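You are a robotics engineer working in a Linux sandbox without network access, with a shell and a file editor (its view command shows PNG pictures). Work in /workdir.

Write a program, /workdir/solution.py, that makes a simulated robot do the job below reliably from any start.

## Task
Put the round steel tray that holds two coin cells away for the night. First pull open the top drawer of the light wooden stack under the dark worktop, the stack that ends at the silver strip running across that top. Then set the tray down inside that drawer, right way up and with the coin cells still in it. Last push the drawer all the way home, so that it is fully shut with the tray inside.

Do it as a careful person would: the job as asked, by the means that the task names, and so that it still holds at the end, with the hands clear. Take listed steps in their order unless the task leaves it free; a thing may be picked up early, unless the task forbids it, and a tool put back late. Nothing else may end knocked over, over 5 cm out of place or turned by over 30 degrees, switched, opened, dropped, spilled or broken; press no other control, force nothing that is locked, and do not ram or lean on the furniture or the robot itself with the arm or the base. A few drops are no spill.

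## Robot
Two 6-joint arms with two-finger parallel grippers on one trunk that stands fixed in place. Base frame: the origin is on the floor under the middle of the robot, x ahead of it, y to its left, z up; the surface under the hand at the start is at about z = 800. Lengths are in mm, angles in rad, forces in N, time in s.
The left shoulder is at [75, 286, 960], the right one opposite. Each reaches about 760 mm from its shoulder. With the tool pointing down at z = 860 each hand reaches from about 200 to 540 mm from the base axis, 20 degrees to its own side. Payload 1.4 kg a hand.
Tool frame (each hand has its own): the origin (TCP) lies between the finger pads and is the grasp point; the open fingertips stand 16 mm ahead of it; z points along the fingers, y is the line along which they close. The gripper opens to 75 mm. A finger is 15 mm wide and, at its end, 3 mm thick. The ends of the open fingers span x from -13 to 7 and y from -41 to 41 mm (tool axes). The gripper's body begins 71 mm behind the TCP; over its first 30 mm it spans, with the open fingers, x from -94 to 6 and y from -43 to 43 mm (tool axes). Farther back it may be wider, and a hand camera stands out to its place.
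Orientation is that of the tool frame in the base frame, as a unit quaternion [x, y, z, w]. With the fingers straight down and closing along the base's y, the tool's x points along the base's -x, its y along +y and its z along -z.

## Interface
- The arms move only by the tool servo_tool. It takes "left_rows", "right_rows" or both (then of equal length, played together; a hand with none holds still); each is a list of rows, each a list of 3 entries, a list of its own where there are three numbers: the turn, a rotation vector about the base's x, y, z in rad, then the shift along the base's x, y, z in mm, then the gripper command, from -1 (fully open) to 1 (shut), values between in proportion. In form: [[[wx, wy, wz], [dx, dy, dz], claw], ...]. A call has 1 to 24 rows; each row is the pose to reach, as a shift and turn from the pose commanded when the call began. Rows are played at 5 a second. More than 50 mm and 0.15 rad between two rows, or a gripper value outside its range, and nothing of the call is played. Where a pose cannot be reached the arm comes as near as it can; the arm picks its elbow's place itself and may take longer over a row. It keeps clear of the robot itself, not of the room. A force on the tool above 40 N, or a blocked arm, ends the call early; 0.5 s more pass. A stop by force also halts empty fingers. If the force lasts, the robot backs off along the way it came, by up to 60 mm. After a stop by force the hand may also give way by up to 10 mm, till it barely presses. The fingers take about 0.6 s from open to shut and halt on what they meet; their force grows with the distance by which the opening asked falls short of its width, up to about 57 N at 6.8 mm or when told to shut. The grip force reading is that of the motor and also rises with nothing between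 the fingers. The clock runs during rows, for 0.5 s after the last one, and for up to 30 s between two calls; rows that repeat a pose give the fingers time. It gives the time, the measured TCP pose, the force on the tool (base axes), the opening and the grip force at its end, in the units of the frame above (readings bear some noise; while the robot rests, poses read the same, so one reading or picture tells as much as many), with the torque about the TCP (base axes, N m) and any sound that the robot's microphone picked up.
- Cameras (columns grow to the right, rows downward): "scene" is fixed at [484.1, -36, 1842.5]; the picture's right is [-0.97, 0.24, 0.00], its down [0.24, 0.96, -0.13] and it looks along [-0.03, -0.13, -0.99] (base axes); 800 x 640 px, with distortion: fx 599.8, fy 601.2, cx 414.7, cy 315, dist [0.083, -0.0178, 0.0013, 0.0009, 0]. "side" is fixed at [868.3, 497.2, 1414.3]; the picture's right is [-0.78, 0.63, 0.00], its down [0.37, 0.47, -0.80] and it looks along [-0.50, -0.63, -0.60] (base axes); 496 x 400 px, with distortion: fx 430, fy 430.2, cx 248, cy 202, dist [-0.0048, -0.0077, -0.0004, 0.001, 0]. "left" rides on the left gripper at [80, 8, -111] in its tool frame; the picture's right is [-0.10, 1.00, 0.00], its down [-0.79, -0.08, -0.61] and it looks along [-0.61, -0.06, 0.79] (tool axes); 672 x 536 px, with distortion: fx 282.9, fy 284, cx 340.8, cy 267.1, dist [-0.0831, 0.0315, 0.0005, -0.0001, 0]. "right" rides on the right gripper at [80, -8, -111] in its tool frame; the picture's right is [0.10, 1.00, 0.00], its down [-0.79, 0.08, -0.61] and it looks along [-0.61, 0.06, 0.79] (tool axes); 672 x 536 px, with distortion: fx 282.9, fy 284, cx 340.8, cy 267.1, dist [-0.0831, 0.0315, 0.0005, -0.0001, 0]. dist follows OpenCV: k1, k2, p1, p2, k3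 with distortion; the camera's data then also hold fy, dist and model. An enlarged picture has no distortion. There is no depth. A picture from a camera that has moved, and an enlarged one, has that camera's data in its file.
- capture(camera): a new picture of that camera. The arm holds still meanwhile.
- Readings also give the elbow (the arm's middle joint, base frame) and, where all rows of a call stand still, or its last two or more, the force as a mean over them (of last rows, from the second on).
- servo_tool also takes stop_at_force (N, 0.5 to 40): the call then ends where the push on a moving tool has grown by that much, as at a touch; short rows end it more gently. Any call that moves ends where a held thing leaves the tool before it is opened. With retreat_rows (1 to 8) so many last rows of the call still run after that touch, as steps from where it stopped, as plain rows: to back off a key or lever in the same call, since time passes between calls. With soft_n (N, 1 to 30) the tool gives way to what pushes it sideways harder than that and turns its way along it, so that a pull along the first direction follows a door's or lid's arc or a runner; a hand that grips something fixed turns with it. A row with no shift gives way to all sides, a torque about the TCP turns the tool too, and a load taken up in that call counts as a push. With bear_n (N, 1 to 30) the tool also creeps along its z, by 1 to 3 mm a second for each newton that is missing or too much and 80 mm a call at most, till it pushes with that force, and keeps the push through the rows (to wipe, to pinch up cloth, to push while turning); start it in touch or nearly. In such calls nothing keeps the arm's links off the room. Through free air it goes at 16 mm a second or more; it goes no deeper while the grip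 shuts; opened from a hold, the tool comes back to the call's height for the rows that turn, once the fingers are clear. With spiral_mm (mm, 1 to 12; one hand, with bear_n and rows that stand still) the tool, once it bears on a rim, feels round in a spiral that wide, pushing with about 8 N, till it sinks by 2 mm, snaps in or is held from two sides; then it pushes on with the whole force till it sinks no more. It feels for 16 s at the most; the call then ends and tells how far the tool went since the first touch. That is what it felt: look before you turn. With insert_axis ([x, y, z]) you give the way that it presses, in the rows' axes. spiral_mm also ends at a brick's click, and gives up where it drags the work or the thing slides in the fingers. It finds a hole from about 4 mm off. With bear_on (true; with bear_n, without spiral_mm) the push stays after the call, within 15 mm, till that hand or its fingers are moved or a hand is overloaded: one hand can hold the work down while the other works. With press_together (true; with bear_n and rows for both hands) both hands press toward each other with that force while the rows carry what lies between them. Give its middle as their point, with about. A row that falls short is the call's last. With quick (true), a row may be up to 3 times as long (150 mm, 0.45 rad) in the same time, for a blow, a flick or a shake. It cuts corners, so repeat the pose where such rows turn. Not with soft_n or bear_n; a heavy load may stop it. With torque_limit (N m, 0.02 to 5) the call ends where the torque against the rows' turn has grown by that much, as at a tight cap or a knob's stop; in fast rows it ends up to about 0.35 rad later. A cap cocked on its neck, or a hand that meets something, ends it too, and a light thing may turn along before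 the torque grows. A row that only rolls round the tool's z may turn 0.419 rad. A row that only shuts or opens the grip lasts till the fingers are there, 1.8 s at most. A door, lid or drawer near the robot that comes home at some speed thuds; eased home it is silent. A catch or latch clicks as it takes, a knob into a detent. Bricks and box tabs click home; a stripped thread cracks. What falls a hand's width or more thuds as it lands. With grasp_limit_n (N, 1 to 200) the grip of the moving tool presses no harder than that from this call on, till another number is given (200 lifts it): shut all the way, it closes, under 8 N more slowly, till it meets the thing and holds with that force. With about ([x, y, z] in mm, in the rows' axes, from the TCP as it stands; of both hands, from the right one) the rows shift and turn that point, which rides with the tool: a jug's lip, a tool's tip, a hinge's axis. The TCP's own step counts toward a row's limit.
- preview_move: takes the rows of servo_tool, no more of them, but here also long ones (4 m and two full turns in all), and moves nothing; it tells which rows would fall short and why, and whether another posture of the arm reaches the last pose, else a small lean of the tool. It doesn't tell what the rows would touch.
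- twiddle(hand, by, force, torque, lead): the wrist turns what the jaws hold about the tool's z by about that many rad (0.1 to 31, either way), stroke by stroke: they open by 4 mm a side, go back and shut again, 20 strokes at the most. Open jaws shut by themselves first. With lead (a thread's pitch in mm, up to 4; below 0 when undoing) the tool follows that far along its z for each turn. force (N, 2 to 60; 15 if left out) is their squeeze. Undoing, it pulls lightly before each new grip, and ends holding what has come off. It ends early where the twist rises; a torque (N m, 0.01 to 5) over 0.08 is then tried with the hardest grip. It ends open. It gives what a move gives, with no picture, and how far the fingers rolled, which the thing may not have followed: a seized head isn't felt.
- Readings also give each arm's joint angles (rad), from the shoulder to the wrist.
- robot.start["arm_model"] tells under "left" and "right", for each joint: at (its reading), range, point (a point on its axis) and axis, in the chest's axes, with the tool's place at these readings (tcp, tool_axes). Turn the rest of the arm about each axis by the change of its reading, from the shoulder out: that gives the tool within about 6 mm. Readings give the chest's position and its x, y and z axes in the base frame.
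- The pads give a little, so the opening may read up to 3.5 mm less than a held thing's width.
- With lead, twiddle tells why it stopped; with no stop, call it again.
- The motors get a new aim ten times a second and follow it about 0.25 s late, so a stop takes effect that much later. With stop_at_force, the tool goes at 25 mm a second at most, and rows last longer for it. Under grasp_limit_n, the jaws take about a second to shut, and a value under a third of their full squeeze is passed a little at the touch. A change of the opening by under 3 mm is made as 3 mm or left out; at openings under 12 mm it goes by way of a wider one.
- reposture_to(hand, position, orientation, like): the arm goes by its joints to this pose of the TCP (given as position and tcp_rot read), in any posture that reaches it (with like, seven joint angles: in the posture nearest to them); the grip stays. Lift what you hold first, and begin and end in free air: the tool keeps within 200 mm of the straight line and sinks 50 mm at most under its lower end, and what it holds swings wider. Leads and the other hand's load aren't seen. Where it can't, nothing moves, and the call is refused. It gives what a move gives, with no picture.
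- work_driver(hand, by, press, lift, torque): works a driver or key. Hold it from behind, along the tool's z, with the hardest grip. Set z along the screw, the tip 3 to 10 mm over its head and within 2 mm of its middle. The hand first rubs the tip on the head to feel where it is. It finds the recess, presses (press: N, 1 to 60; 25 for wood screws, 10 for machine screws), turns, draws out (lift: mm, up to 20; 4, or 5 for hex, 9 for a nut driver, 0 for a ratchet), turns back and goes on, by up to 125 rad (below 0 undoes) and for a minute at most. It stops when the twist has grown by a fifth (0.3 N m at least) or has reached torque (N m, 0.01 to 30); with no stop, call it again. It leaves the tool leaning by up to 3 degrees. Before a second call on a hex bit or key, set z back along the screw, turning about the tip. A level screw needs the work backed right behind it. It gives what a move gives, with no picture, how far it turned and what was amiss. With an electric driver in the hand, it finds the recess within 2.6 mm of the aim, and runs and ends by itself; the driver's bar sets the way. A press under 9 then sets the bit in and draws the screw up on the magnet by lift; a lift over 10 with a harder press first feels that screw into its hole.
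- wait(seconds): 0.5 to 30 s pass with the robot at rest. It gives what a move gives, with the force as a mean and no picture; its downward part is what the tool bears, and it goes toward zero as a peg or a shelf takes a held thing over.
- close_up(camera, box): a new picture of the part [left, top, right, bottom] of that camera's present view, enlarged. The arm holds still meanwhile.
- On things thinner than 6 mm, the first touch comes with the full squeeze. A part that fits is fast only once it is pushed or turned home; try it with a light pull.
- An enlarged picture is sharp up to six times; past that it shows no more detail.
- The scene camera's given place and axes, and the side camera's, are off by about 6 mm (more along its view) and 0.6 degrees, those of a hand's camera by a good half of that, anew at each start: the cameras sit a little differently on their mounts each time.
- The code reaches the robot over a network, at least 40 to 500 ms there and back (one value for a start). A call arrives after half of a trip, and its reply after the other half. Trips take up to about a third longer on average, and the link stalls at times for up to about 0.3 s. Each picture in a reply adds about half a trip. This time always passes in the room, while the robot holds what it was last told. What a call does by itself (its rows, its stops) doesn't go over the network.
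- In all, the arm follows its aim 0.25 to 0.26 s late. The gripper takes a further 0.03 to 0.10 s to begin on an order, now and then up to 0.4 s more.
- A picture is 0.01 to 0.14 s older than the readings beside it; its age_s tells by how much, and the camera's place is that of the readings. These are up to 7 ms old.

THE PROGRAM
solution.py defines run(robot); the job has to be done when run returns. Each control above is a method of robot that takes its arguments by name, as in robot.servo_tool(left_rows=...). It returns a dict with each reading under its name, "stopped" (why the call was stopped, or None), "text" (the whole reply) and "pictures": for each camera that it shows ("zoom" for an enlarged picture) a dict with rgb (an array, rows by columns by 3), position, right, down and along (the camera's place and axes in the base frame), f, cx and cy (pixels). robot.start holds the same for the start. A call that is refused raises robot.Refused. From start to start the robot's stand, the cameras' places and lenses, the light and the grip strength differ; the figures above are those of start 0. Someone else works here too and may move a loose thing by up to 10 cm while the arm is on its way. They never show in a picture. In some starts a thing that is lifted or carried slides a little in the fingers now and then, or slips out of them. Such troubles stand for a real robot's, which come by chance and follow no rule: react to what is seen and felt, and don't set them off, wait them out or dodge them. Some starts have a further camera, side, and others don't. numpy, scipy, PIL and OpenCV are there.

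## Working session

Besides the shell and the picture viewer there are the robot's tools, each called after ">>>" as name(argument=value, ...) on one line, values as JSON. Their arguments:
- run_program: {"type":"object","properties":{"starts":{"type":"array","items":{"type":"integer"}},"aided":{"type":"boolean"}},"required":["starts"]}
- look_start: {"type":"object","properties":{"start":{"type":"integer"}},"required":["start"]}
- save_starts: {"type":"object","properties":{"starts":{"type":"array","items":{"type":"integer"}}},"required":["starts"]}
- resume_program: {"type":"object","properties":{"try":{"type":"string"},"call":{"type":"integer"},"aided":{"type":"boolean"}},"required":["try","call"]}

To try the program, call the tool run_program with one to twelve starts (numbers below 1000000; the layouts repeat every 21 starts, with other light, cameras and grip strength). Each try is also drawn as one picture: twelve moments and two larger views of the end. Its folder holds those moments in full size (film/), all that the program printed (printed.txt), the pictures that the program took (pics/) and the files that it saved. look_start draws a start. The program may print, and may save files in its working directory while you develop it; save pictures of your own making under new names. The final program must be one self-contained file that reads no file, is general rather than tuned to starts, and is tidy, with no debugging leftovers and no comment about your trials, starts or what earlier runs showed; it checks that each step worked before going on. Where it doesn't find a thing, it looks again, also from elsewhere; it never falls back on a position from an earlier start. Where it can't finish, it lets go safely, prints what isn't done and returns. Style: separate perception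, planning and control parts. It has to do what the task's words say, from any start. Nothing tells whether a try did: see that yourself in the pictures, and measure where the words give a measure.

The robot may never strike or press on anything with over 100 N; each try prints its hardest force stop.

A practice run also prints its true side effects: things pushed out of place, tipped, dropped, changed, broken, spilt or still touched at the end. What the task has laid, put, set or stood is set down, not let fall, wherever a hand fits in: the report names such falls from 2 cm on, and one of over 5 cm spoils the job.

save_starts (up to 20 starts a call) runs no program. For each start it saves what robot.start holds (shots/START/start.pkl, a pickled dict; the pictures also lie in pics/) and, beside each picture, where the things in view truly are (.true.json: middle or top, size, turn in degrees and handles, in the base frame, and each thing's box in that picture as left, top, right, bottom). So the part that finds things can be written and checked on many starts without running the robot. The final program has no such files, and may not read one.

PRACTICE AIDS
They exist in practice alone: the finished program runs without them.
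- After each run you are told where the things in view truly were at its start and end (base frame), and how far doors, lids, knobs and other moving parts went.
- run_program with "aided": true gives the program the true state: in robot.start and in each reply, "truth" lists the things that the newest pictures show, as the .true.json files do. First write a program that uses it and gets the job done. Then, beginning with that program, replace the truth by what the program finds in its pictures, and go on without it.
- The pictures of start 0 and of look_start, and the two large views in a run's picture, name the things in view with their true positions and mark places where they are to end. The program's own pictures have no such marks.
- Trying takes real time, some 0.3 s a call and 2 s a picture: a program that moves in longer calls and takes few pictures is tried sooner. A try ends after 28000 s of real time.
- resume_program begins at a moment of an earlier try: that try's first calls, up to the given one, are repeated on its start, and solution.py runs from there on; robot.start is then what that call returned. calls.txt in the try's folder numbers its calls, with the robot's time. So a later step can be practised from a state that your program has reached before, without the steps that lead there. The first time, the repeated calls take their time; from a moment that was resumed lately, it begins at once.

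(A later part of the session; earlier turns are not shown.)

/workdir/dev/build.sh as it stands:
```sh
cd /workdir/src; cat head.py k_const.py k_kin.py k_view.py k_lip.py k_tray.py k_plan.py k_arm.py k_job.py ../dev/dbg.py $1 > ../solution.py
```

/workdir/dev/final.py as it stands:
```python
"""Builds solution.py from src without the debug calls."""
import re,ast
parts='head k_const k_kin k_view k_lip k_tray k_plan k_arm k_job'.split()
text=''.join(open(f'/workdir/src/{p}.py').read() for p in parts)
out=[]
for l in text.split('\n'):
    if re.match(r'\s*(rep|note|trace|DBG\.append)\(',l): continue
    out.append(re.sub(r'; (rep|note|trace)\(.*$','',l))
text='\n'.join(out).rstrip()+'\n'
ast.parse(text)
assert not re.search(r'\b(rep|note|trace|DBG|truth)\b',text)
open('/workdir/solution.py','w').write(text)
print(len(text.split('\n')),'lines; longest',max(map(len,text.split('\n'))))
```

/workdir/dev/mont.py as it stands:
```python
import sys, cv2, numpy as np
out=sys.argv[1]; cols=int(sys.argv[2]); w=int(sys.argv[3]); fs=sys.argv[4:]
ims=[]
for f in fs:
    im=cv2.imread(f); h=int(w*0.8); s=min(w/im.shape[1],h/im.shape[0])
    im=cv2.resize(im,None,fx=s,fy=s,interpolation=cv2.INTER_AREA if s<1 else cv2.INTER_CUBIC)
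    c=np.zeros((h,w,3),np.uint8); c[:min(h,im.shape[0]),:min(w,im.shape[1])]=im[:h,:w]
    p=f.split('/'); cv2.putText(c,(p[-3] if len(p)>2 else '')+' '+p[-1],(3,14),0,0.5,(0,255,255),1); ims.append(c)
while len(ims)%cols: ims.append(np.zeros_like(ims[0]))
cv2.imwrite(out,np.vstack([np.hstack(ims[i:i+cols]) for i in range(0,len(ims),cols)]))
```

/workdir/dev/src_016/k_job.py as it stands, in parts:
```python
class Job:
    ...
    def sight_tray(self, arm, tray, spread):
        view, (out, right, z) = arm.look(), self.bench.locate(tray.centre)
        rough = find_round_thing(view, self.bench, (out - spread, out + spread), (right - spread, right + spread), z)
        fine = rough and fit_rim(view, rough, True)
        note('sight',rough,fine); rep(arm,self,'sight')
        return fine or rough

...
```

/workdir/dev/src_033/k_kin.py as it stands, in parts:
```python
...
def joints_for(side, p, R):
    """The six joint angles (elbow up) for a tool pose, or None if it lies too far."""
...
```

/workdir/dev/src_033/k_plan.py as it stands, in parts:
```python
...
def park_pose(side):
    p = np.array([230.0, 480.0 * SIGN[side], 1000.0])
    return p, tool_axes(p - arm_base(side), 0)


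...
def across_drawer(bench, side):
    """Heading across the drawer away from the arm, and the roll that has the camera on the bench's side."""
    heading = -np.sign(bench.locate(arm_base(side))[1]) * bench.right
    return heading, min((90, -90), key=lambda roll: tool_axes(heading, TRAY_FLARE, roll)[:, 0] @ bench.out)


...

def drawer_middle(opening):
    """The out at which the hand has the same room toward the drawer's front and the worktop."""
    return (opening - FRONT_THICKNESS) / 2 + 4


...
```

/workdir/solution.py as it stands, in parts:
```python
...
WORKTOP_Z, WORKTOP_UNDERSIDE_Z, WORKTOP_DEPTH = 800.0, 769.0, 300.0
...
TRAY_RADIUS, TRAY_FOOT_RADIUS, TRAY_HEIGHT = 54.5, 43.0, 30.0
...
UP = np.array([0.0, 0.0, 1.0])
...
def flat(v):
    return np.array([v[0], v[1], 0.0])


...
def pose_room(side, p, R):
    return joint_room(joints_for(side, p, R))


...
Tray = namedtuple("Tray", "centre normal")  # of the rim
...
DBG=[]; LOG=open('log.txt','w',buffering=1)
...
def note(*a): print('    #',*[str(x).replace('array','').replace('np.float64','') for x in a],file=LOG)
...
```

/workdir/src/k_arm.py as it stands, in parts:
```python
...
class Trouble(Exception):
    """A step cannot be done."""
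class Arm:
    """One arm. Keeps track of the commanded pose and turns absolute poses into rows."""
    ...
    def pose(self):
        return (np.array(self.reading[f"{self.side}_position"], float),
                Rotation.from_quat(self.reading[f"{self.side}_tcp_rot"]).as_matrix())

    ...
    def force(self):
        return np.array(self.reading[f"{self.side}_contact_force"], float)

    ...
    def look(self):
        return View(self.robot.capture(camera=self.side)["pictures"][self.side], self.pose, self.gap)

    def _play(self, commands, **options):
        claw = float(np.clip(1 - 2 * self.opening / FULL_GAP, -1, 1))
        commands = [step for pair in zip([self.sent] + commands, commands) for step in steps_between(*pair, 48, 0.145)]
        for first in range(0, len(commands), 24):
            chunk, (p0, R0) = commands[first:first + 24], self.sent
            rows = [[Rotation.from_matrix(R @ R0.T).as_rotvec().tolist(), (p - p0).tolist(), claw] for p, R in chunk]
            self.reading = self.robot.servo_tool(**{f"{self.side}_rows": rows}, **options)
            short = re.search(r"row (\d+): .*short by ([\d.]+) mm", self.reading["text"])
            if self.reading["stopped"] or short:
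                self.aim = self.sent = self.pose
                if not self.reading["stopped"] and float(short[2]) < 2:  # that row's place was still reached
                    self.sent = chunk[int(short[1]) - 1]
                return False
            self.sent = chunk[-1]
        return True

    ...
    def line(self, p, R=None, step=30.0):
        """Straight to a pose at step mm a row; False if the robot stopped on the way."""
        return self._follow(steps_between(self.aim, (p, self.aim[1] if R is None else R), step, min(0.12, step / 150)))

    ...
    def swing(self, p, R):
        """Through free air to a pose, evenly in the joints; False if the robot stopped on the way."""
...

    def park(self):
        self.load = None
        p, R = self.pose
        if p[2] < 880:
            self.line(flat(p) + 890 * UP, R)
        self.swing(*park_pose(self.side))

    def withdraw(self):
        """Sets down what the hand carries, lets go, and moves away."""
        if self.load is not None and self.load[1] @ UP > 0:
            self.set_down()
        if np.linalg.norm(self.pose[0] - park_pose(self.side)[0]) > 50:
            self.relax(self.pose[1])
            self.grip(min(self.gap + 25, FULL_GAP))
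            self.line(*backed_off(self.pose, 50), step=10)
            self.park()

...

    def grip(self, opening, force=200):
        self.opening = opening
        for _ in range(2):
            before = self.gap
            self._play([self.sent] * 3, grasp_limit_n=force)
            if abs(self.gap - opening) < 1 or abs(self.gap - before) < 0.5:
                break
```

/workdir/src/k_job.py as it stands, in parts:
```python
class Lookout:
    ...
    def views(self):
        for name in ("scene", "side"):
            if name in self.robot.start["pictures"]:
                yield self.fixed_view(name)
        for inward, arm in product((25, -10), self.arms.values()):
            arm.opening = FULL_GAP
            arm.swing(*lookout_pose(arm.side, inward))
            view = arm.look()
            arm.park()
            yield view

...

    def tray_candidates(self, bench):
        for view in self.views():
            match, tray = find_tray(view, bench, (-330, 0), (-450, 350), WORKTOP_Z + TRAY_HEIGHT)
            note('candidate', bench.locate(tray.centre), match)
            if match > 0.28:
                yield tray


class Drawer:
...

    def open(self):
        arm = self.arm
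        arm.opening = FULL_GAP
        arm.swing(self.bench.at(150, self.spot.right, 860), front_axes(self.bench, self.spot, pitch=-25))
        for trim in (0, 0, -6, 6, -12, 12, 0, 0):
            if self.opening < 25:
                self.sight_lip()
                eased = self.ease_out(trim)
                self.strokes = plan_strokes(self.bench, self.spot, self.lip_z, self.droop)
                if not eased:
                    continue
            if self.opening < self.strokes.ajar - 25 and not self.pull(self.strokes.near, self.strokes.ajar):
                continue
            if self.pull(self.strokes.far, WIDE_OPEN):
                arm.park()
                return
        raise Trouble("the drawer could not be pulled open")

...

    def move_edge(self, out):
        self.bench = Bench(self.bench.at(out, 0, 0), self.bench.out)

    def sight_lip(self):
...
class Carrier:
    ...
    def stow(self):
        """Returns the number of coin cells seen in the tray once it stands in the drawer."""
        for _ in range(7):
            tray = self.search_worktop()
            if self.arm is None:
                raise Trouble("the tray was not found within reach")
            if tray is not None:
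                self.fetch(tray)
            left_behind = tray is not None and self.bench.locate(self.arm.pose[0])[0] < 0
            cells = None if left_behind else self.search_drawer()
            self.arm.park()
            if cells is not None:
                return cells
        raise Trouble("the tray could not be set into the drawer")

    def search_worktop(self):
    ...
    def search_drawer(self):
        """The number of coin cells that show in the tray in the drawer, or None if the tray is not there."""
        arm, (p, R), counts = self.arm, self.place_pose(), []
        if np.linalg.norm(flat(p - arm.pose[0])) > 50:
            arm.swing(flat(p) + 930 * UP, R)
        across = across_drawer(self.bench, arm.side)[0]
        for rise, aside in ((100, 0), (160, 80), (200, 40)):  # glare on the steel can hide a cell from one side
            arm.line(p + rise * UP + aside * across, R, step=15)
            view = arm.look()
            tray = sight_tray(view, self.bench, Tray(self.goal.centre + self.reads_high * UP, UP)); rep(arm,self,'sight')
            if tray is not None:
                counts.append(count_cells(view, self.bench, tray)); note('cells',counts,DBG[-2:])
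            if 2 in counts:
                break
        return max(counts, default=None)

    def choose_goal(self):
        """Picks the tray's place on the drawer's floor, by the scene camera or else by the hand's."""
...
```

```bash
cd /workdir; grep -n capture runs/034_start49/calls.txt | tail -12; awk '$1>=112 && $1<=150' runs/034_start49/calls.txt | tr '\n' ';'; ls runs/034_start49/pics/*.png | xargs -n1 basename | tr '\n' ' '; cat runs/034_start49/pics/160_left.json | head -c 600
```

```text
9:9 13.4 s capture
80:80 102.8 s capture
81:81 103.0 s capture
83:83 108.3 s capture
85:85 110.3 s capture
88:88 112.5 s capture
101:101 133.1 s capture
103:103 138.8 s capture
105:105 140.8 s capture
107:107 142.2 s capture
132:132 172.4 s capture
134:134 174.8 s capture
112 148.3 s servo_tool;113 149.9 s servo_tool;114 150.8 s servo_tool;115 153.8 s servo_tool;116 154.7 s servo_tool;117 156.9 s servo_tool;118 157.8 s servo_tool;119 159.8 s servo_tool;120 160.7 s servo_tool;121 161.6 s servo_tool;122 162.4 s servo_tool;123 163.2 s servo_tool;124 164.1 s servo_tool;125 164.9 s servo_tool;126 165.8 s servo_tool;127 166.9 s servo_tool;128 168.3 s servo_tool;129 169.8 s servo_tool;130 171.2 s servo_tool;131 172.3 s servo_tool;132 172.4 s capture;133 174.7 s servo_tool;134 174.8 s capture;135 176.3 s servo_tool;136 177.8 s servo_tool;137 180.7 s servo_tool;138 182.7 s servo_tool;139 183.8 s servo_tool;140 184.6 s servo_tool;141 185.5 s servo_tool;142 190.9 s servo_tool;143 194.4 s servo_tool;144 195.5 s servo_tool;145 196.5 s servo_tool;146 197.6 s servo_tool;147 198.6 s servo_tool;148 199.7 s servo_tool;149 200.7 s servo_tool;150 201.8 s servo_tool;000_left.png 000_right.png 000_scene.png 000_side.png 003_scene.png 007_right.png 010_right.png 097_scene.png 098_scene.png 100_left.png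 103_left.png 106_left.png 122_scene.png 124_left.png 127_left.png 129_left.png 157_left.png 160_left.png {"position": [564.7, -15.0, 867.0], "right": [0.589, -0.7357, 0.3345], "down": [-0.7557, -0.3547, 0.5506], "along": [-0.2864, -0.577, -0.7649], "f": 282.9, "cx": 340.8, "cy": 267.1, "fy": 284.0, "dist": [-0.0831, 0.0315, 0.0005, -0.0001, 0], "model": "radial", "age_s": 0.031}
```

View /workdir/runs/034_start49/film.png

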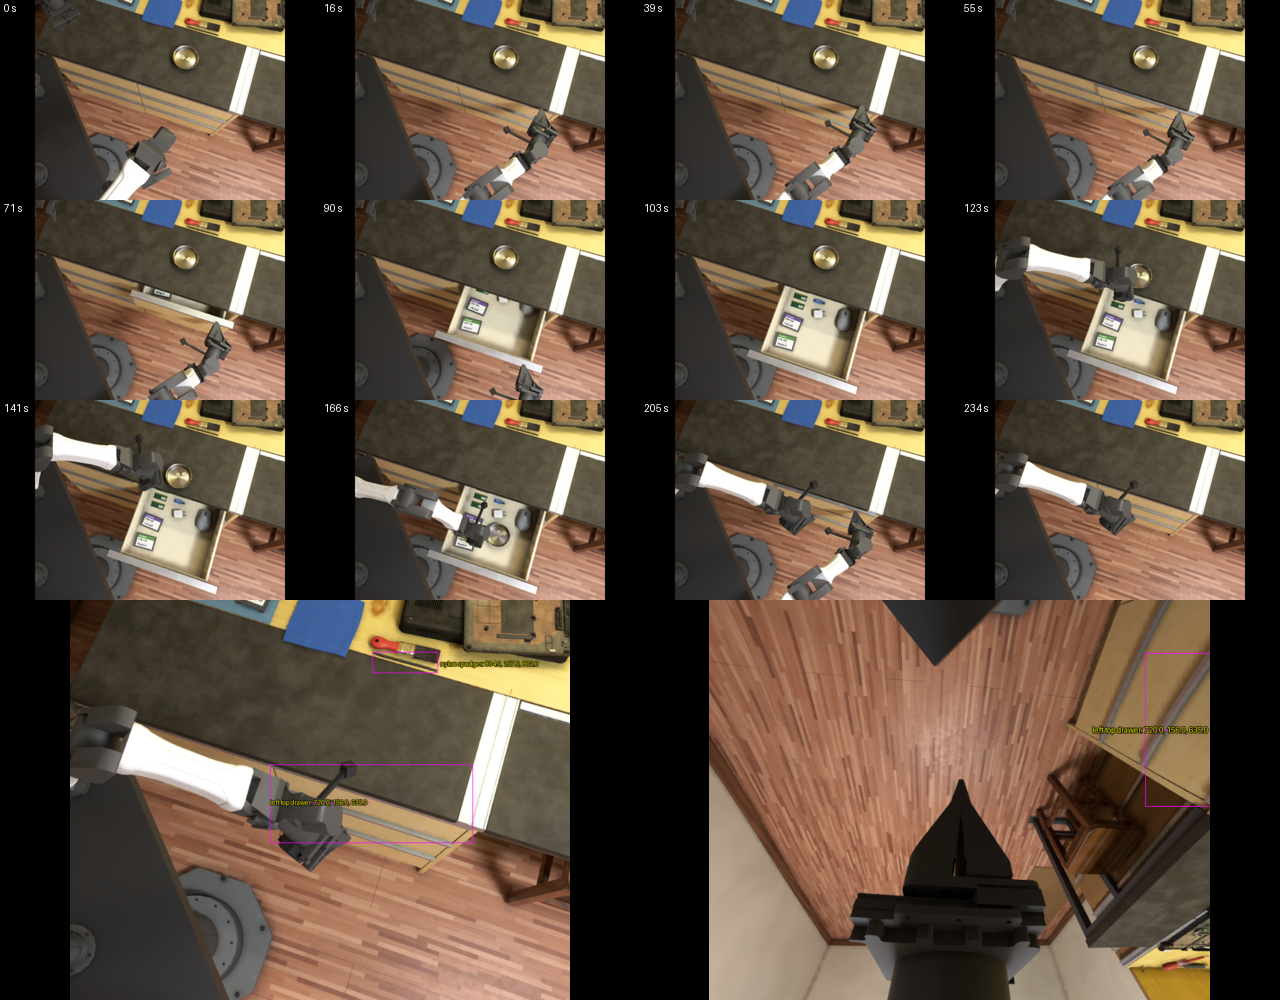

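```bash
cd /workdir; cat > dev/extra3.py <<'E'


def run(robot):
    arm=Arm(robot,'left')
    st=robot.servo_tool
    def spy(**k):
        r=st(**k); print(len(k['left_rows']),'rows ->',r['left_position'],r['left_joint angles'],r['stopped'],[l for l in r['text'].split('\n') if 'short' in l or 'reach' in l]); return r
    robot.servo_tool=spy
    print(arm.pose[0], robot.start['left_joint angles'], joints_for('left',*arm.pose))
    arm.park()
    print(arm.pose[0], joints_for('left',*arm.pose))
E
sh dev/build.sh ../dev/extra3.py
```

```text
(no output)
```

>>> resume_program(try="034_start49", call=133)

```text
start 49: the program ran to its end; ended at 184 s after 3 calls; force stops 0; side effects: none; picture: runs/036_start49/film.png
truly, at the start (base frame, mm): left top drawer middle [720.0, 156.0, 635.0], slid to 0.0 (shut 0.0, open 360.0); steel parts dish middle [672.0, 177.0, 815.0], turned -45.0 degrees; 480 GB drive middle [498.0, 654.0, 805.0], turned -41.0 degrees; 8 GB memory module middle [417.0, 728.0, 803.0], turned -51.0 degrees; far left top drawer middle [390.0, 486.0, 635.0], slid to 0.0 (shut 0.0, open 360.0); antistatic pad middle [523.0, 679.0, 801.0], turned -45.0 degrees; used 120 GB drive middle [587.0, 580.0, 805.0], turned 41.0 degrees; laptop battery pack middle [557.0, 741.0, 811.0], turned -43.0 degrees
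truly, at the end (base frame, mm): left top drawer middle [483.0, -80.0, 635.0], slid to 335.0 (shut 0.0, open 360.0); steel parts dish middle [511.0, -86.0, 605.0], turned -41.0 degrees; left top drawer top [526.0, -38.0, 590.0], turned -45.0 degrees; 8 GB memory module middle [417.0, 728.0, 803.0], turned -51.0 degrees; 480 GB drive middle [498.0, 654.0, 805.0], turned -41.0 degrees; far left top drawer middle [390.0, 486.0, 635.0], slid to 0.0 (shut 0.0, open 360.0); antistatic pad middle [523.0, 679.0, 801.0], turned -45.0 degrees; used 120 GB drive middle [587.0, 580.0, 805.0], turned 41.0 degrees; laptop battery pack middle [557.0, 741.0, 811.0], turned -43.0 degrees
truly, parts that move: left top drawer slides from 0 (shut) to 360 (open) mm: 0 at the start, 0 to 335 on the way, 335 at the end; far left top drawer slides from 0 (shut) to 360 (open) mm: 0 at the start, 0 to 0 on the way, 0 at the end; left second drawer slides from 0 (shut) to 360 (open) mm: 0 at the start, 0 to 0 on the way, 0 at the end
[530.1 -94.1 763.8] [0.766, 1.349, 0.0, 0.576, 0.866, 1.56, -1.595] [ 0.8  1.4  0.6  0.9  1.6 -1.6]
5 rows -> [534.4, -98.5, 846.5] [0.768, 1.344, 0.0, 0.274, 1.131, 1.56, -1.597] None ["left hand out of reach, approached as far as the arm can: row 4 (row 4: the arm can't take that pose from this posture; short by 27.0 mm and 0.0 rad)"]
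    ! left 176.1  | ["left hand out of reach, approached as far as the arm can: row 4 (row 4: the arm can't take that pose from this posture; short by 27.0 mm and 0.0 rad)"]
24 rows -> [337.9, 473.1, 983.8] [-0.525, 0.307, 0.0, 1.443, 1.319, 1.546, -0.325] None []
6 rows -> [225.6, 480.2, 994.6] [-0.84, 0.061, 0.0, 1.705, 1.374, 1.546, -0.023] None []
[225.6 480.2 994.6] [-0.8  0.1  1.7  1.4  1.5 -0. ]
```

```bash
cd /workdir; python3 - <<'E'
p='src/k_job.py'; s=open(p).read()
old=s[s.index("        across = across_drawer(self.bench, arm.side)[0]\n"):s.index("            view = arm.look()\n            tray = sight_tray(view, self.bench, Tray(self.goal")]
s=s.replace(old,'''        for pose in plan_looks(self.bench, arm.side, p, R):
            arm.line(*pose, step=15)
''')
s=s.replace('''                break
        return max(counts, default=None)
''','''                break
        arm.line(p + 260 * UP, R)
        return max(counts, default=None)
''')
s=s.replace('''            self.arm.park()
            if cells is not None:
''','''            self.arm.park()
            if self.arm.pose[0][2] < WORKTOP_Z + TRAY_HEIGHT:
                raise Trouble("the hand could not be lifted clear of the drawer")
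            if cells is not None:
''')
open(p,'w').write(s)
p='src/k_plan.py'; s=open(p).read()
s=s.replace('''def drawer_middle(opening):''','''def plan_looks(bench, side, p, R):
    """Poses that look at the tray set down from the pose p, R. Glare can hide a cell from any one of them."""
    across = across_drawer(bench, side)[0]
    places = [p + rise * UP + aside * across for rise, aside in ((100, 0), (160, 80), (180, 45), (200, -110))]
    return [(place, R) for place in places if pose_room(side, place, R) > 0.02]


def drawer_middle(opening):''')
open(p,'w').write(s)
p='src/k_arm.py'; s=open(p).read()
old=s[s.index("    def park(self):"):s.index("    def withdraw(self):")]
s=s.replace(old,'''    def park(self):
        """Up over the height of the worktop's things, and out of the way of the other arm and the cameras."""
        self.load = None
        for _ in range(3):
            p, R = self.pose
            if p[2] < 880:
                self.line(flat(p) + 890 * UP, R)
            if self.swing(*park_pose(self.side)):
                break

''')
open(p,'w').write(s)
E
cat > dev/extra4.py <<'E'


# take every look in the drawer
_cc=count_cells; _n=[0]
def count_cells(view,bench,tray):
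    c=_cc(view,bench,tray); note('true count',c,DBG[-2:]); return min(c,1)
E
sh dev/build.sh ../dev/extra4.py; python3 -c "import ast;ast.parse(open('/workdir/solution.py').read())"; sed -n '/def search_drawer/,/def choose_goal/p' src/k_job.py
```

```text
    def search_drawer(self):
        """The number of coin cells that show in the tray in the drawer, or None if the tray is not there."""
        arm, (p, R), counts = self.arm, self.place_pose(), []
        if np.linalg.norm(flat(p - arm.pose[0])) > 50:
            arm.swing(flat(p) + 930 * UP, R)
        for pose in plan_looks(self.bench, arm.side, p, R):
            arm.line(*pose, step=15)
            view = arm.look()
            tray = sight_tray(view, self.bench, Tray(self.goal.centre + self.reads_high * UP, UP)); rep(arm,self,'sight')
            if tray is not None:
                counts.append(count_cells(view, self.bench, tray)); note('cells',counts,DBG[-2:])
            if 2 in counts:
                break
        arm.line(p + 260 * UP, R)
        return max(counts, default=None)

    def choose_goal(self):
```

>>> run_program(starts=[49,35,46,44,42], aided=true)

```text
start 49: the program ran to its end; ended at 217 s after 161 calls; force stops 0; side effects: none; picture: runs/037_start49/film.png
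truly, at the start (base frame, mm): left top drawer middle [720.0, 156.0, 635.0], slid to 0.0 (shut 0.0, open 360.0); steel parts dish middle [672.0, 177.0, 815.0], turned -45.0 degrees; 480 GB drive middle [498.0, 654.0, 805.0], turned -41.0 degrees; 8 GB memory module middle [417.0, 728.0, 803.0], turned -51.0 degrees; far left top drawer middle [390.0, 486.0, 635.0], slid to 0.0 (shut 0.0, open 360.0); antistatic pad middle [523.0, 679.0, 801.0], turned -45.0 degrees; used 120 GB drive middle [587.0, 580.0, 805.0], turned 41.0 degrees; laptop battery pack middle [557.0, 741.0, 811.0], turned -43.0 degrees
truly, at the end (base frame, mm): left top drawer middle [720.0, 156.0, 635.0], slid to -0.0 (shut 0.0, open 360.0); steel parts dish middle [751.0, 153.0, 605.0], turned -59.0 degrees; 8 GB memory module middle [417.0, 728.0, 803.0], turned -51.0 degrees; 480 GB drive middle [498.0, 654.0, 805.0], turned -41.0 degrees; far left top drawer middle [390.0, 486.0, 635.0], slid to 0.0 (shut 0.0, open 360.0); antistatic pad middle [523.0, 679.0, 801.0], turned -45.0 degrees; used 120 GB drive middle [587.0, 580.0, 805.0], turned 41.0 degrees
truly, parts that move: left top drawer slides from 0 (shut) to 360 (open) mm: 0 at the start, 0 to 335.8 on the way, -0 at the end; far left top drawer slides from 0 (shut) to 360 (open) mm: 0 at the start, 0 to 0 on the way, 0 at the end; left second drawer slides from 0 (shut) to 360 (open) mm: 0 at the start, 0 to 0 on the way, 0 at the end
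Not sure: both coin cells could not be made out in the tray

start 35: the program ran to its end; ended at 245 s after 160 calls; force stops 0; side effects: none; picture: runs/037_start35/film.png
truly, at the start (base frame, mm): left top drawer middle [720.0, 156.0, 635.0], slid to 0.0 (shut 0.0, open 360.0); steel parts dish middle [672.0, 177.0, 815.0], turned -45.0 degrees; 480 GB drive middle [498.0, 654.0, 805.0], turned -41.0 degrees; 8 GB memory module middle [417.0, 728.0, 803.0], turned -51.0 degrees; antistatic pad middle [523.0, 679.0, 801.0], turned -45.0 degrees; used 120 GB drive middle [587.0, 580.0, 805.0], turned 41.0 degrees; far left top drawer middle [390.0, 486.0, 635.0], slid to 0.0 (shut 0.0, open 360.0)
truly, at the end (base frame, mm): left top drawer middle [720.0, 156.0, 635.0], slid to -0.0 (shut 0.0, open 360.0); steel parts dish middle [748.0, 166.0, 605.0], turned -69.0 degrees; 8 GB memory module middle [417.0, 728.0, 803.0], turned -51.0 degrees; 480 GB drive middle [498.0, 654.0, 805.0], turned -41.0 degrees; far left top drawer middle [390.0, 486.0, 635.0], slid to 0.0 (shut 0.0, open 360.0); antistatic pad middle [523.0, 679.0, 801.0], turned -45.0 degrees; used 120 GB drive middle [587.0, 580.0, 805.0], turned 41.0 degrees
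truly, parts that move: left top drawer slides from 0 (shut) to 360 (open) mm: 0 at the start, 0 to 342.6 on the way, -0 at the end; far left top drawer slides from 0 (shut) to 360 (open) mm: 0 at the start, 0 to 0 on the way, 0 at the end; left second drawer slides from 0 (shut) to 360 (open) mm: 0 at the start, 0 to 0 on the way, 0 at the end
Not sure: both coin cells could not be made out in the tray

start 46: the program ran to its end; ended at 246 s after 158 calls; force stops 0; side effects: none; picture: runs/037_start46/film.png
truly, at the start (base frame, mm): left top drawer middle [720.0, 156.0, 635.0], slid to 0.0 (shut 0.0, open 360.0); steel parts dish middle [672.0, 177.0, 815.0], turned -45.0 degrees; 480 GB drive middle [499.0, 654.0, 805.0], turned -41.0 degrees; 8 GB memory module middle [417.0, 728.0, 803.0], turned -51.0 degrees; far left top drawer middle [391.0, 485.0, 635.0], slid to 0.0 (shut 0.0, open 360.0); antistatic pad middle [523.0, 679.0, 801.0], turned -45.0 degrees; used 120 GB drive middle [587.0, 580.0, 805.0], turned 41.0 degrees; laptop battery pack middle [557.0, 741.0, 811.0], turned -43.0 degrees
truly, at the end (base frame, mm): left top drawer middle [720.0, 156.0, 635.0], slid to -0.0 (shut 0.0, open 360.0); steel parts dish middle [737.0, 167.0, 605.0], turned -76.0 degrees; 8 GB memory module middle [417.0, 728.0, 803.0], turned -51.0 degrees; 480 GB drive middle [499.0, 654.0, 805.0], turned -41.0 degrees; far left top drawer middle [391.0, 485.0, 635.0], slid to 0.0 (shut 0.0, open 360.0); antistatic pad middle [523.0, 679.0, 801.0], turned -45.0 degrees; used 120 GB drive middle [587.0, 580.0, 805.0], turned 41.0 degrees
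truly, parts that move: left top drawer slides from 0 (shut) to 360 (open) mm: 0 at the start, 0 to 341.1 on the way, -0 at the end; far left top drawer slides from 0 (shut) to 360 (open) mm: 0 at the start, 0 to 0 on the way, 0 at the end; left second drawer slides from 0 (shut) to 360 (open) mm: 0 at the start, 0 to 0 on the way, 0 at the end
    ! right 56.7  | ["right hand out of reach, approached as far as the arm can: row 1 (row 1: the arm can't take that pose from this posture; short by 0.0 mm and 0.07 rad)"]
Not sure: both coin cells could not be made out in the tray

start 44: the program ran to its end; ended at 203 s after 164 calls; force stops 0; side effects: none; picture: runs/037_start44/film.png
truly, at the start (base frame, mm): left top drawer middle [651.0, -225.0, 635.0], slid to 0.0 (shut 0.0, open 360.0); steel parts dish middle [672.0, -177.0, 815.0], turned -135.0 degrees; cooling fan middle [335.0, -791.0, 814.0], turned to -0.0 degrees (shut 0.0, open 360.0); usb board middle [480.0, -727.0, 803.0], turned 84.0 degrees; clock battery middle [434.0, -806.0, 819.0], turned -130.0 degrees; clock battery lead middle [425.0, -835.0, 818.0]; opened laptop middle [288.0, -897.0, 814.0], turned -130.0 degrees
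truly, at the end (base frame, mm): left top drawer middle [651.0, -225.0, 635.0], slid to -0.0 (shut 0.0, open 360.0); steel parts dish middle [663.0, -220.0, 605.0], turned -93.0 degrees; cooling fan middle [335.0, -791.0, 814.0], turned to -0.0 degrees (shut 0.0, open 360.0); usb board middle [480.0, -727.0, 803.0], turned 84.0 degrees; clock battery middle [434.0, -806.0, 819.0], turned -130.0 degrees; opened laptop middle [288.0, -897.0, 814.0], turned -130.0 degrees
truly, parts that move: left top drawer slides from 0 (shut) to 360 (open) mm: 0 at the start, 0 to 344.3 on the way, -0 at the end; cooling fan turns from 0 (shut) to 360 (open) degrees: -0 at the start, -0 to -0 on the way, -0 at the end; far left top drawer slides from 0 (shut) to 360 (open) mm: 0 at the start, 0 to 0 on the way, 0 at the end; left second drawer slides from 0 (shut) to 360 (open) mm: 0 at the start, 0 to 0 on the way, 0 at the end
Not sure: both coin cells could not be made out in the tray

start 42: the program ran to its end; ended at 225 s after 178 calls; force stops 0; side effects: none; picture: runs/037_start42/film.png
truly, at the start (base frame, mm): left top drawer middle [687.0, -260.0, 635.0], slid to 0.0 (shut 0.0, open 360.0); steel parts dish middle [707.0, -212.0, 815.0], turned -135.0 degrees; cooling fan middle [370.0, -826.0, 814.0], turned to -0.0 degrees (shut 0.0, open 360.0); usb board middle [515.0, -762.0, 803.0], turned 84.0 degrees
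truly, at the end (base frame, mm): left top drawer middle [687.0, -260.0, 635.0], slid to -0.0 (shut 0.0, open 360.0); steel parts dish middle [681.0, -290.0, 605.0], turned -97.0 degrees; cooling fan middle [370.0, -826.0, 814.0], turned to -0.0 degrees (shut 0.0, open 360.0)
truly, parts that move: left top drawer slides from 0 (shut) to 360 (open) mm: 0 at the start, 0 to 343.3 on the way, -0 at the end; cooling fan turns from 0 (shut) to 360 (open) degrees: -0 at the start, -0 to -0 on the way, -0 at the end; left second drawer slides from 0 (shut) to 360 (open) mm: 0 at the start, 0 to 0 on the way, 0 at the end; far left top drawer slides from 0 (shut) to 360 (open) mm: 0 at the start, 0 to 0 on the way, 0 at the end; old laptop lid turns from 0 (shut) to 130 (open) degrees: -0 at the start, -0 to -0 on the way, -0 at the end
    ! left 87.4  | ["left hand out of reach, approached as far as the arm can: row 1 (row 1: the arm can't take that pose from this posture; short by 0.0 mm and 0.087 rad)"]
    ! right 112.1 stopped in row 5 (right hand): the held thing left the tool; the commanded pose is now the | []
Not sure: both coin cells could not be made out in the tray
```

```bash
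cd /workdir; for s in 49 35 46 44 42; do echo == $s $(grep "true count" runs/037_start$s/log.txt | sed -E 's/np.float32\(0\.([0-9]{2})[0-9]*\)/.\1/g; s/ +# true count//'); done; echo; for f in $(grep -l "held thing left" runs/02[5-8]*/log.txt runs/03[3-9]*/log.txt); do echo $f; grep -B1 -A1 -m1 "held thing left" $f | grep -v '^    !' | sed -E 's/aim \[[^]]*\] //; s/F \[[^]]*\] //; s/q3.*\[[0-9.]+\] //' | cut -c1-110; done; python3 dev/mont.py /tmp/m2.png 5 320 $(for d in runs/037_start*; do ls $d/film/*.png | tail -1; done)
```

```text
== 49 2 [.33, .23] 2 [.43, .33] 1 [.43, .16] 0 [.16, .05]
== 35 2 [.23, .22] 2 [.34, .31] 2 [.34, .26] 0 [.26, .04]
== 46 2 [.31, .23] 2 [.39, .31] 2 [.37, .28] 0 [.28, .03]
== 44 2 [.45, .31] 2 [.55, .37] 2 [.55, .37] 2 [.51, .41]
== 42 2 [.36, .33] 2 [.39, .25] 2 [.45, .31] 2 [.55, .43]

runs/025_start10/log.txt
down    122.2 at [144.8 -22.6 730.1] gap 3.5 [([151, 37, 706], 4)]  
down    124.4 at [144.8   1.9 690.1] gap 0.0 [([147, 11, 605], 0)] stopped in row 6 (left hand): the held thin
runs/026_start19/log.txt
    # held (([ 8.9, -0.2,  1. ]), ([ 1.9, -1.1,  0.5]))
down    140.3 at [-15.7  12.3 885.5] gap 0.0 [([-70, -16, 815], 0)] stopped in row 8 (right hand): the held th
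runs/026_start20/log.txt
    # held (([10.5, -1.7,  1. ]), ([ 0.8, -1.1,  0.4]))
down    123.8 at [-68.4   3.2 891. ] gap 0.0 [([-115, -25, 815], 0)] stopped in row 5 (right hand): the held t
runs/027_start27/log.txt
closed  119.5 at [-141.8   -8.8  839.1] gap 3.8 [([-168, -60, 816], 2)]  
lift    121.8 at [-149.1  -20.2  902.9] gap 0.0 [([-165, -49, 815], 0)] stopped in row 5 (right hand): the hel
runs/028_start27/log.txt
    # held (([-0.2, -1.5,  2.6]), ([-2. , -0.5,  0.2]))
down    129.1 at [-54.9   8.4 889.2] gap 0.0 [([-111, -28, 815], 0)] stopped in row 6 (right hand): the held t
runs/028_start38/log.txt
closed  117.9 at [-138.5  -31.6  849. ] gap 3.6 [([-167, -71, 817], 3)]  
lift    120.0 at [-143.2  -38.6  892.2] gap 0.0 [([-167, -76, 815], 0)] stopped in row 6 (right hand): the hel
runs/037_start42/log.txt
closed  110.1 at [-132.8  -18.9  840.6] gap 3.9 [([-159, -68, 816], 2)]  
lift    112.1 at [-132.3  -15.8  891.3] gap 0.0 [([-156, -64, 815], 0)] stopped in row 5 (right hand): the hel
```

View /tmp/m2.png

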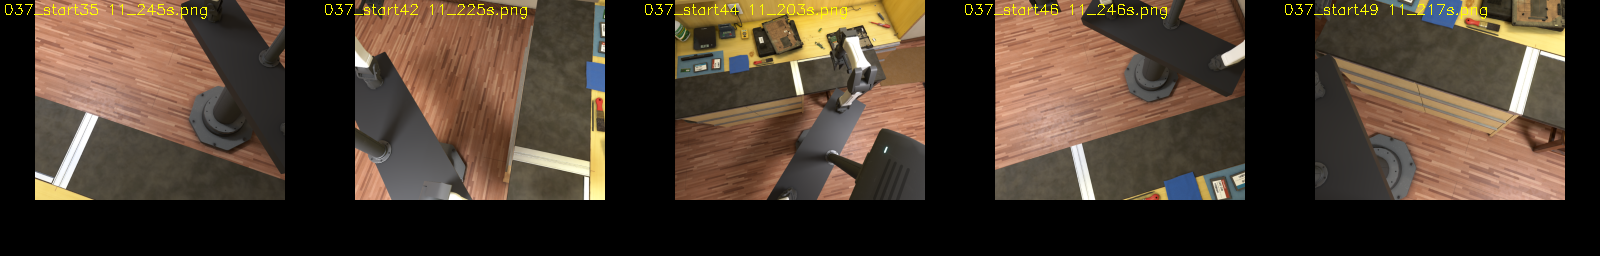

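```bash
cd /workdir; python3 - <<'E'
p='src/k_plan.py'; s=open(p).read()
s=s.replace("((100, 0), (160, 80), (180, 45), (200, -110))","((100, 0), (160, 80), (180, 45))")
open(p,'w').write(s)
p='src/k_job.py'; s=open(p).read()
s=s.replace("Not sure: both coin cells could not be made out in the tray","Not confirmed: fewer than two coin cells could be made out in the tray.")
s=s.replace('''    def open(self):
        arm = self.arm
''','''    def open(self):
        """Eases the drawer out and pulls it open in two strokes. A miss is tried again, also lower and higher."""
        arm = self.arm
''')
s=s.replace('''    def tray_candidates(self, bench):
''','''    def tray_candidates(self, bench):
        """What looks like the tray on the worktop, from one view after another."""
''')
s=s.replace('''    def move_edge(self, out):
''','''    def move_edge(self, out):
        """Corrects the place of the worktop's edge by what the hand has seen or felt."""
''')
s=s.replace('''        """Returns the number of coin cells seen in the tray once it stands in the drawer."""''',
'''        """Fetches the tray till it is seen in the drawer; returns the number of coin cells seen in it there."""''')
open(p,'w').write(s)
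p='src/k_arm.py'; s=open(p).read()
s=s.replace('''    def _play(self, commands, **options):
''','''    def _play(self, commands, **options):
        """Sends poses as rows; False if the robot stopped or fell short."""
''')
s=s.replace('''    def grip(self, opening, force=200):
''','''    def grip(self, opening, force=200):
        """Moves the fingers to an opening, or till they hold something with that force."""
''')
s=s.replace('''"""Up over the height of the worktop's things, and out of the way of the other arm and the cameras."""''','''"""Up clear of the bench, and out of the way of the other arm and the cameras."""''')
open(p,'w').write(s)
E
python3 dev/final.py; grep -n -i -E "start [0-9]|trial|earlier|debug|truth|open\(|pickle|todo" solution.py; sed -n '/^class Carrier/,$p' solution.py | sed -n '1,28p;52,70p;118,160p'
```

```text
1110 lines; longest 120
796:    def open(self):
1100:        drawer.open()
class Carrier:
    """Moves the tray from the worktop into the open drawer."""

    def __init__(self, arms, lookout, bench, opening):
        self.arms, self.lookout, self.bench, self.opening = arms, lookout, bench, opening
        self.arm = self.goal = None
        self.reads_high = 0.0  # by how much the arm's readings put the tray too high

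    def stow(self):
        """Fetches the tray till it is seen in the drawer; returns the number of coin cells seen in it there."""
        for _ in range(7):
            tray = self.search_worktop()
            if self.arm is None:
                raise Trouble("the tray was not found within reach")
            if tray is not None:
                self.fetch(tray)
            left_behind = tray is not None and self.bench.locate(self.arm.pose[0])[0] < 0
            cells = None if left_behind else self.search_drawer()
            self.arm.park()
            if self.arm.pose[0][2] < WORKTOP_Z + TRAY_HEIGHT:
                raise Trouble("the hand could not be lifted clear of the drawer")
            if cells is not None:
                return cells
        raise Trouble("the tray could not be set into the drawer")

    def search_worktop(self):
        """Brings the open hand close over the tray's rim on the worktop; returns the tray or None."""
        for tray in self.lookout.tray_candidates(self.bench):
            if tray is not None and distance < 40 and np.linalg.norm(tray.centre - before.centre) < 8:
                return tray
        return None

    def sight(self, expected):
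        """The tray on the worktop as the hand sees it, or None if it is not there or out of reach."""
        tray = sight_tray(self.arm.look(), self.bench, expected)
        return tray if tray is not None and plan_grasp(self.bench, self.arm.side, tray) is not None else None

    def search_drawer(self):
        """The number of coin cells that show in the tray in the drawer, or None if the tray is not there."""
        arm, (p, R), counts = self.arm, self.place_pose(), []
        if np.linalg.norm(flat(p - arm.pose[0])) > 50:
            arm.swing(flat(p) + 930 * UP, R)
        for pose in plan_looks(self.bench, arm.side, p, R):
            arm.line(*pose, step=15)
            view = arm.look()
            tray = sight_tray(view, self.bench, Tray(self.goal.centre + self.reads_high * UP, UP))
            if tray is not None:

    def carry(self, tray):
        """Pinches the wall and sets the tray down at the goal or, if the way is barred, where it stood."""
        arm = self.arm
        arm.grip(0)
        if not self.holds_tray():
            return
        start = arm.pose[0], arm.aim[1]
        arm.load = (start[1].T @ (tray.centre - start[0]), TRAY_WEIGHT * UP)
        arm.line(*backed_off(start, 38), step=8)
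        for p, R in (self.place_pose(), start):
            if not self.holds_tray() or self.travel(p + 25 * UP, R):
                break
        if self.holds_tray():
            arm.set_down()
        arm.relax(arm.aim[1], -2 * UP)

    def travel(self, p, R):
        """To a pose over the worktop or in the drawer, clear of the worktop's edge; False if stopped on the way."""
        arm = self.arm
        here = arm.pose[0]
        if np.linalg.norm(flat(p - here)) > 50:
            height = max(here[2], WORKTOP_Z + TRAY_HEIGHT + self.reads_high + 32) * UP
            if not (arm.line(flat(here) + height, step=18) and arm.reach(flat(p) + height, R, step=18)):
                return False
        if arm.pose[0][2] > p[2] + 100 and not arm.reach(p + 85 * UP, R, step=18):
            return False
        return arm.reach(p, R, step=12)


def run(robot):
    arms = {side: Arm(robot, side) for side in SIGN}
    lookout = Lookout(robot, arms)
    undone = ["the drawer is not opened", "the tray is not in the drawer", "the drawer is not shut on the tray"]
    try:
        for arm in arms.values():
            arm.park()
        bench = lookout.find_bench()
        drawer = Drawer(arms, bench)
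        drawer.open()
        undone.pop(0)
        if Carrier(arms, lookout, bench, drawer.opening).stow() < 2:
            print("Not confirmed: fewer than two coin cells could be made out in the tray.")
```

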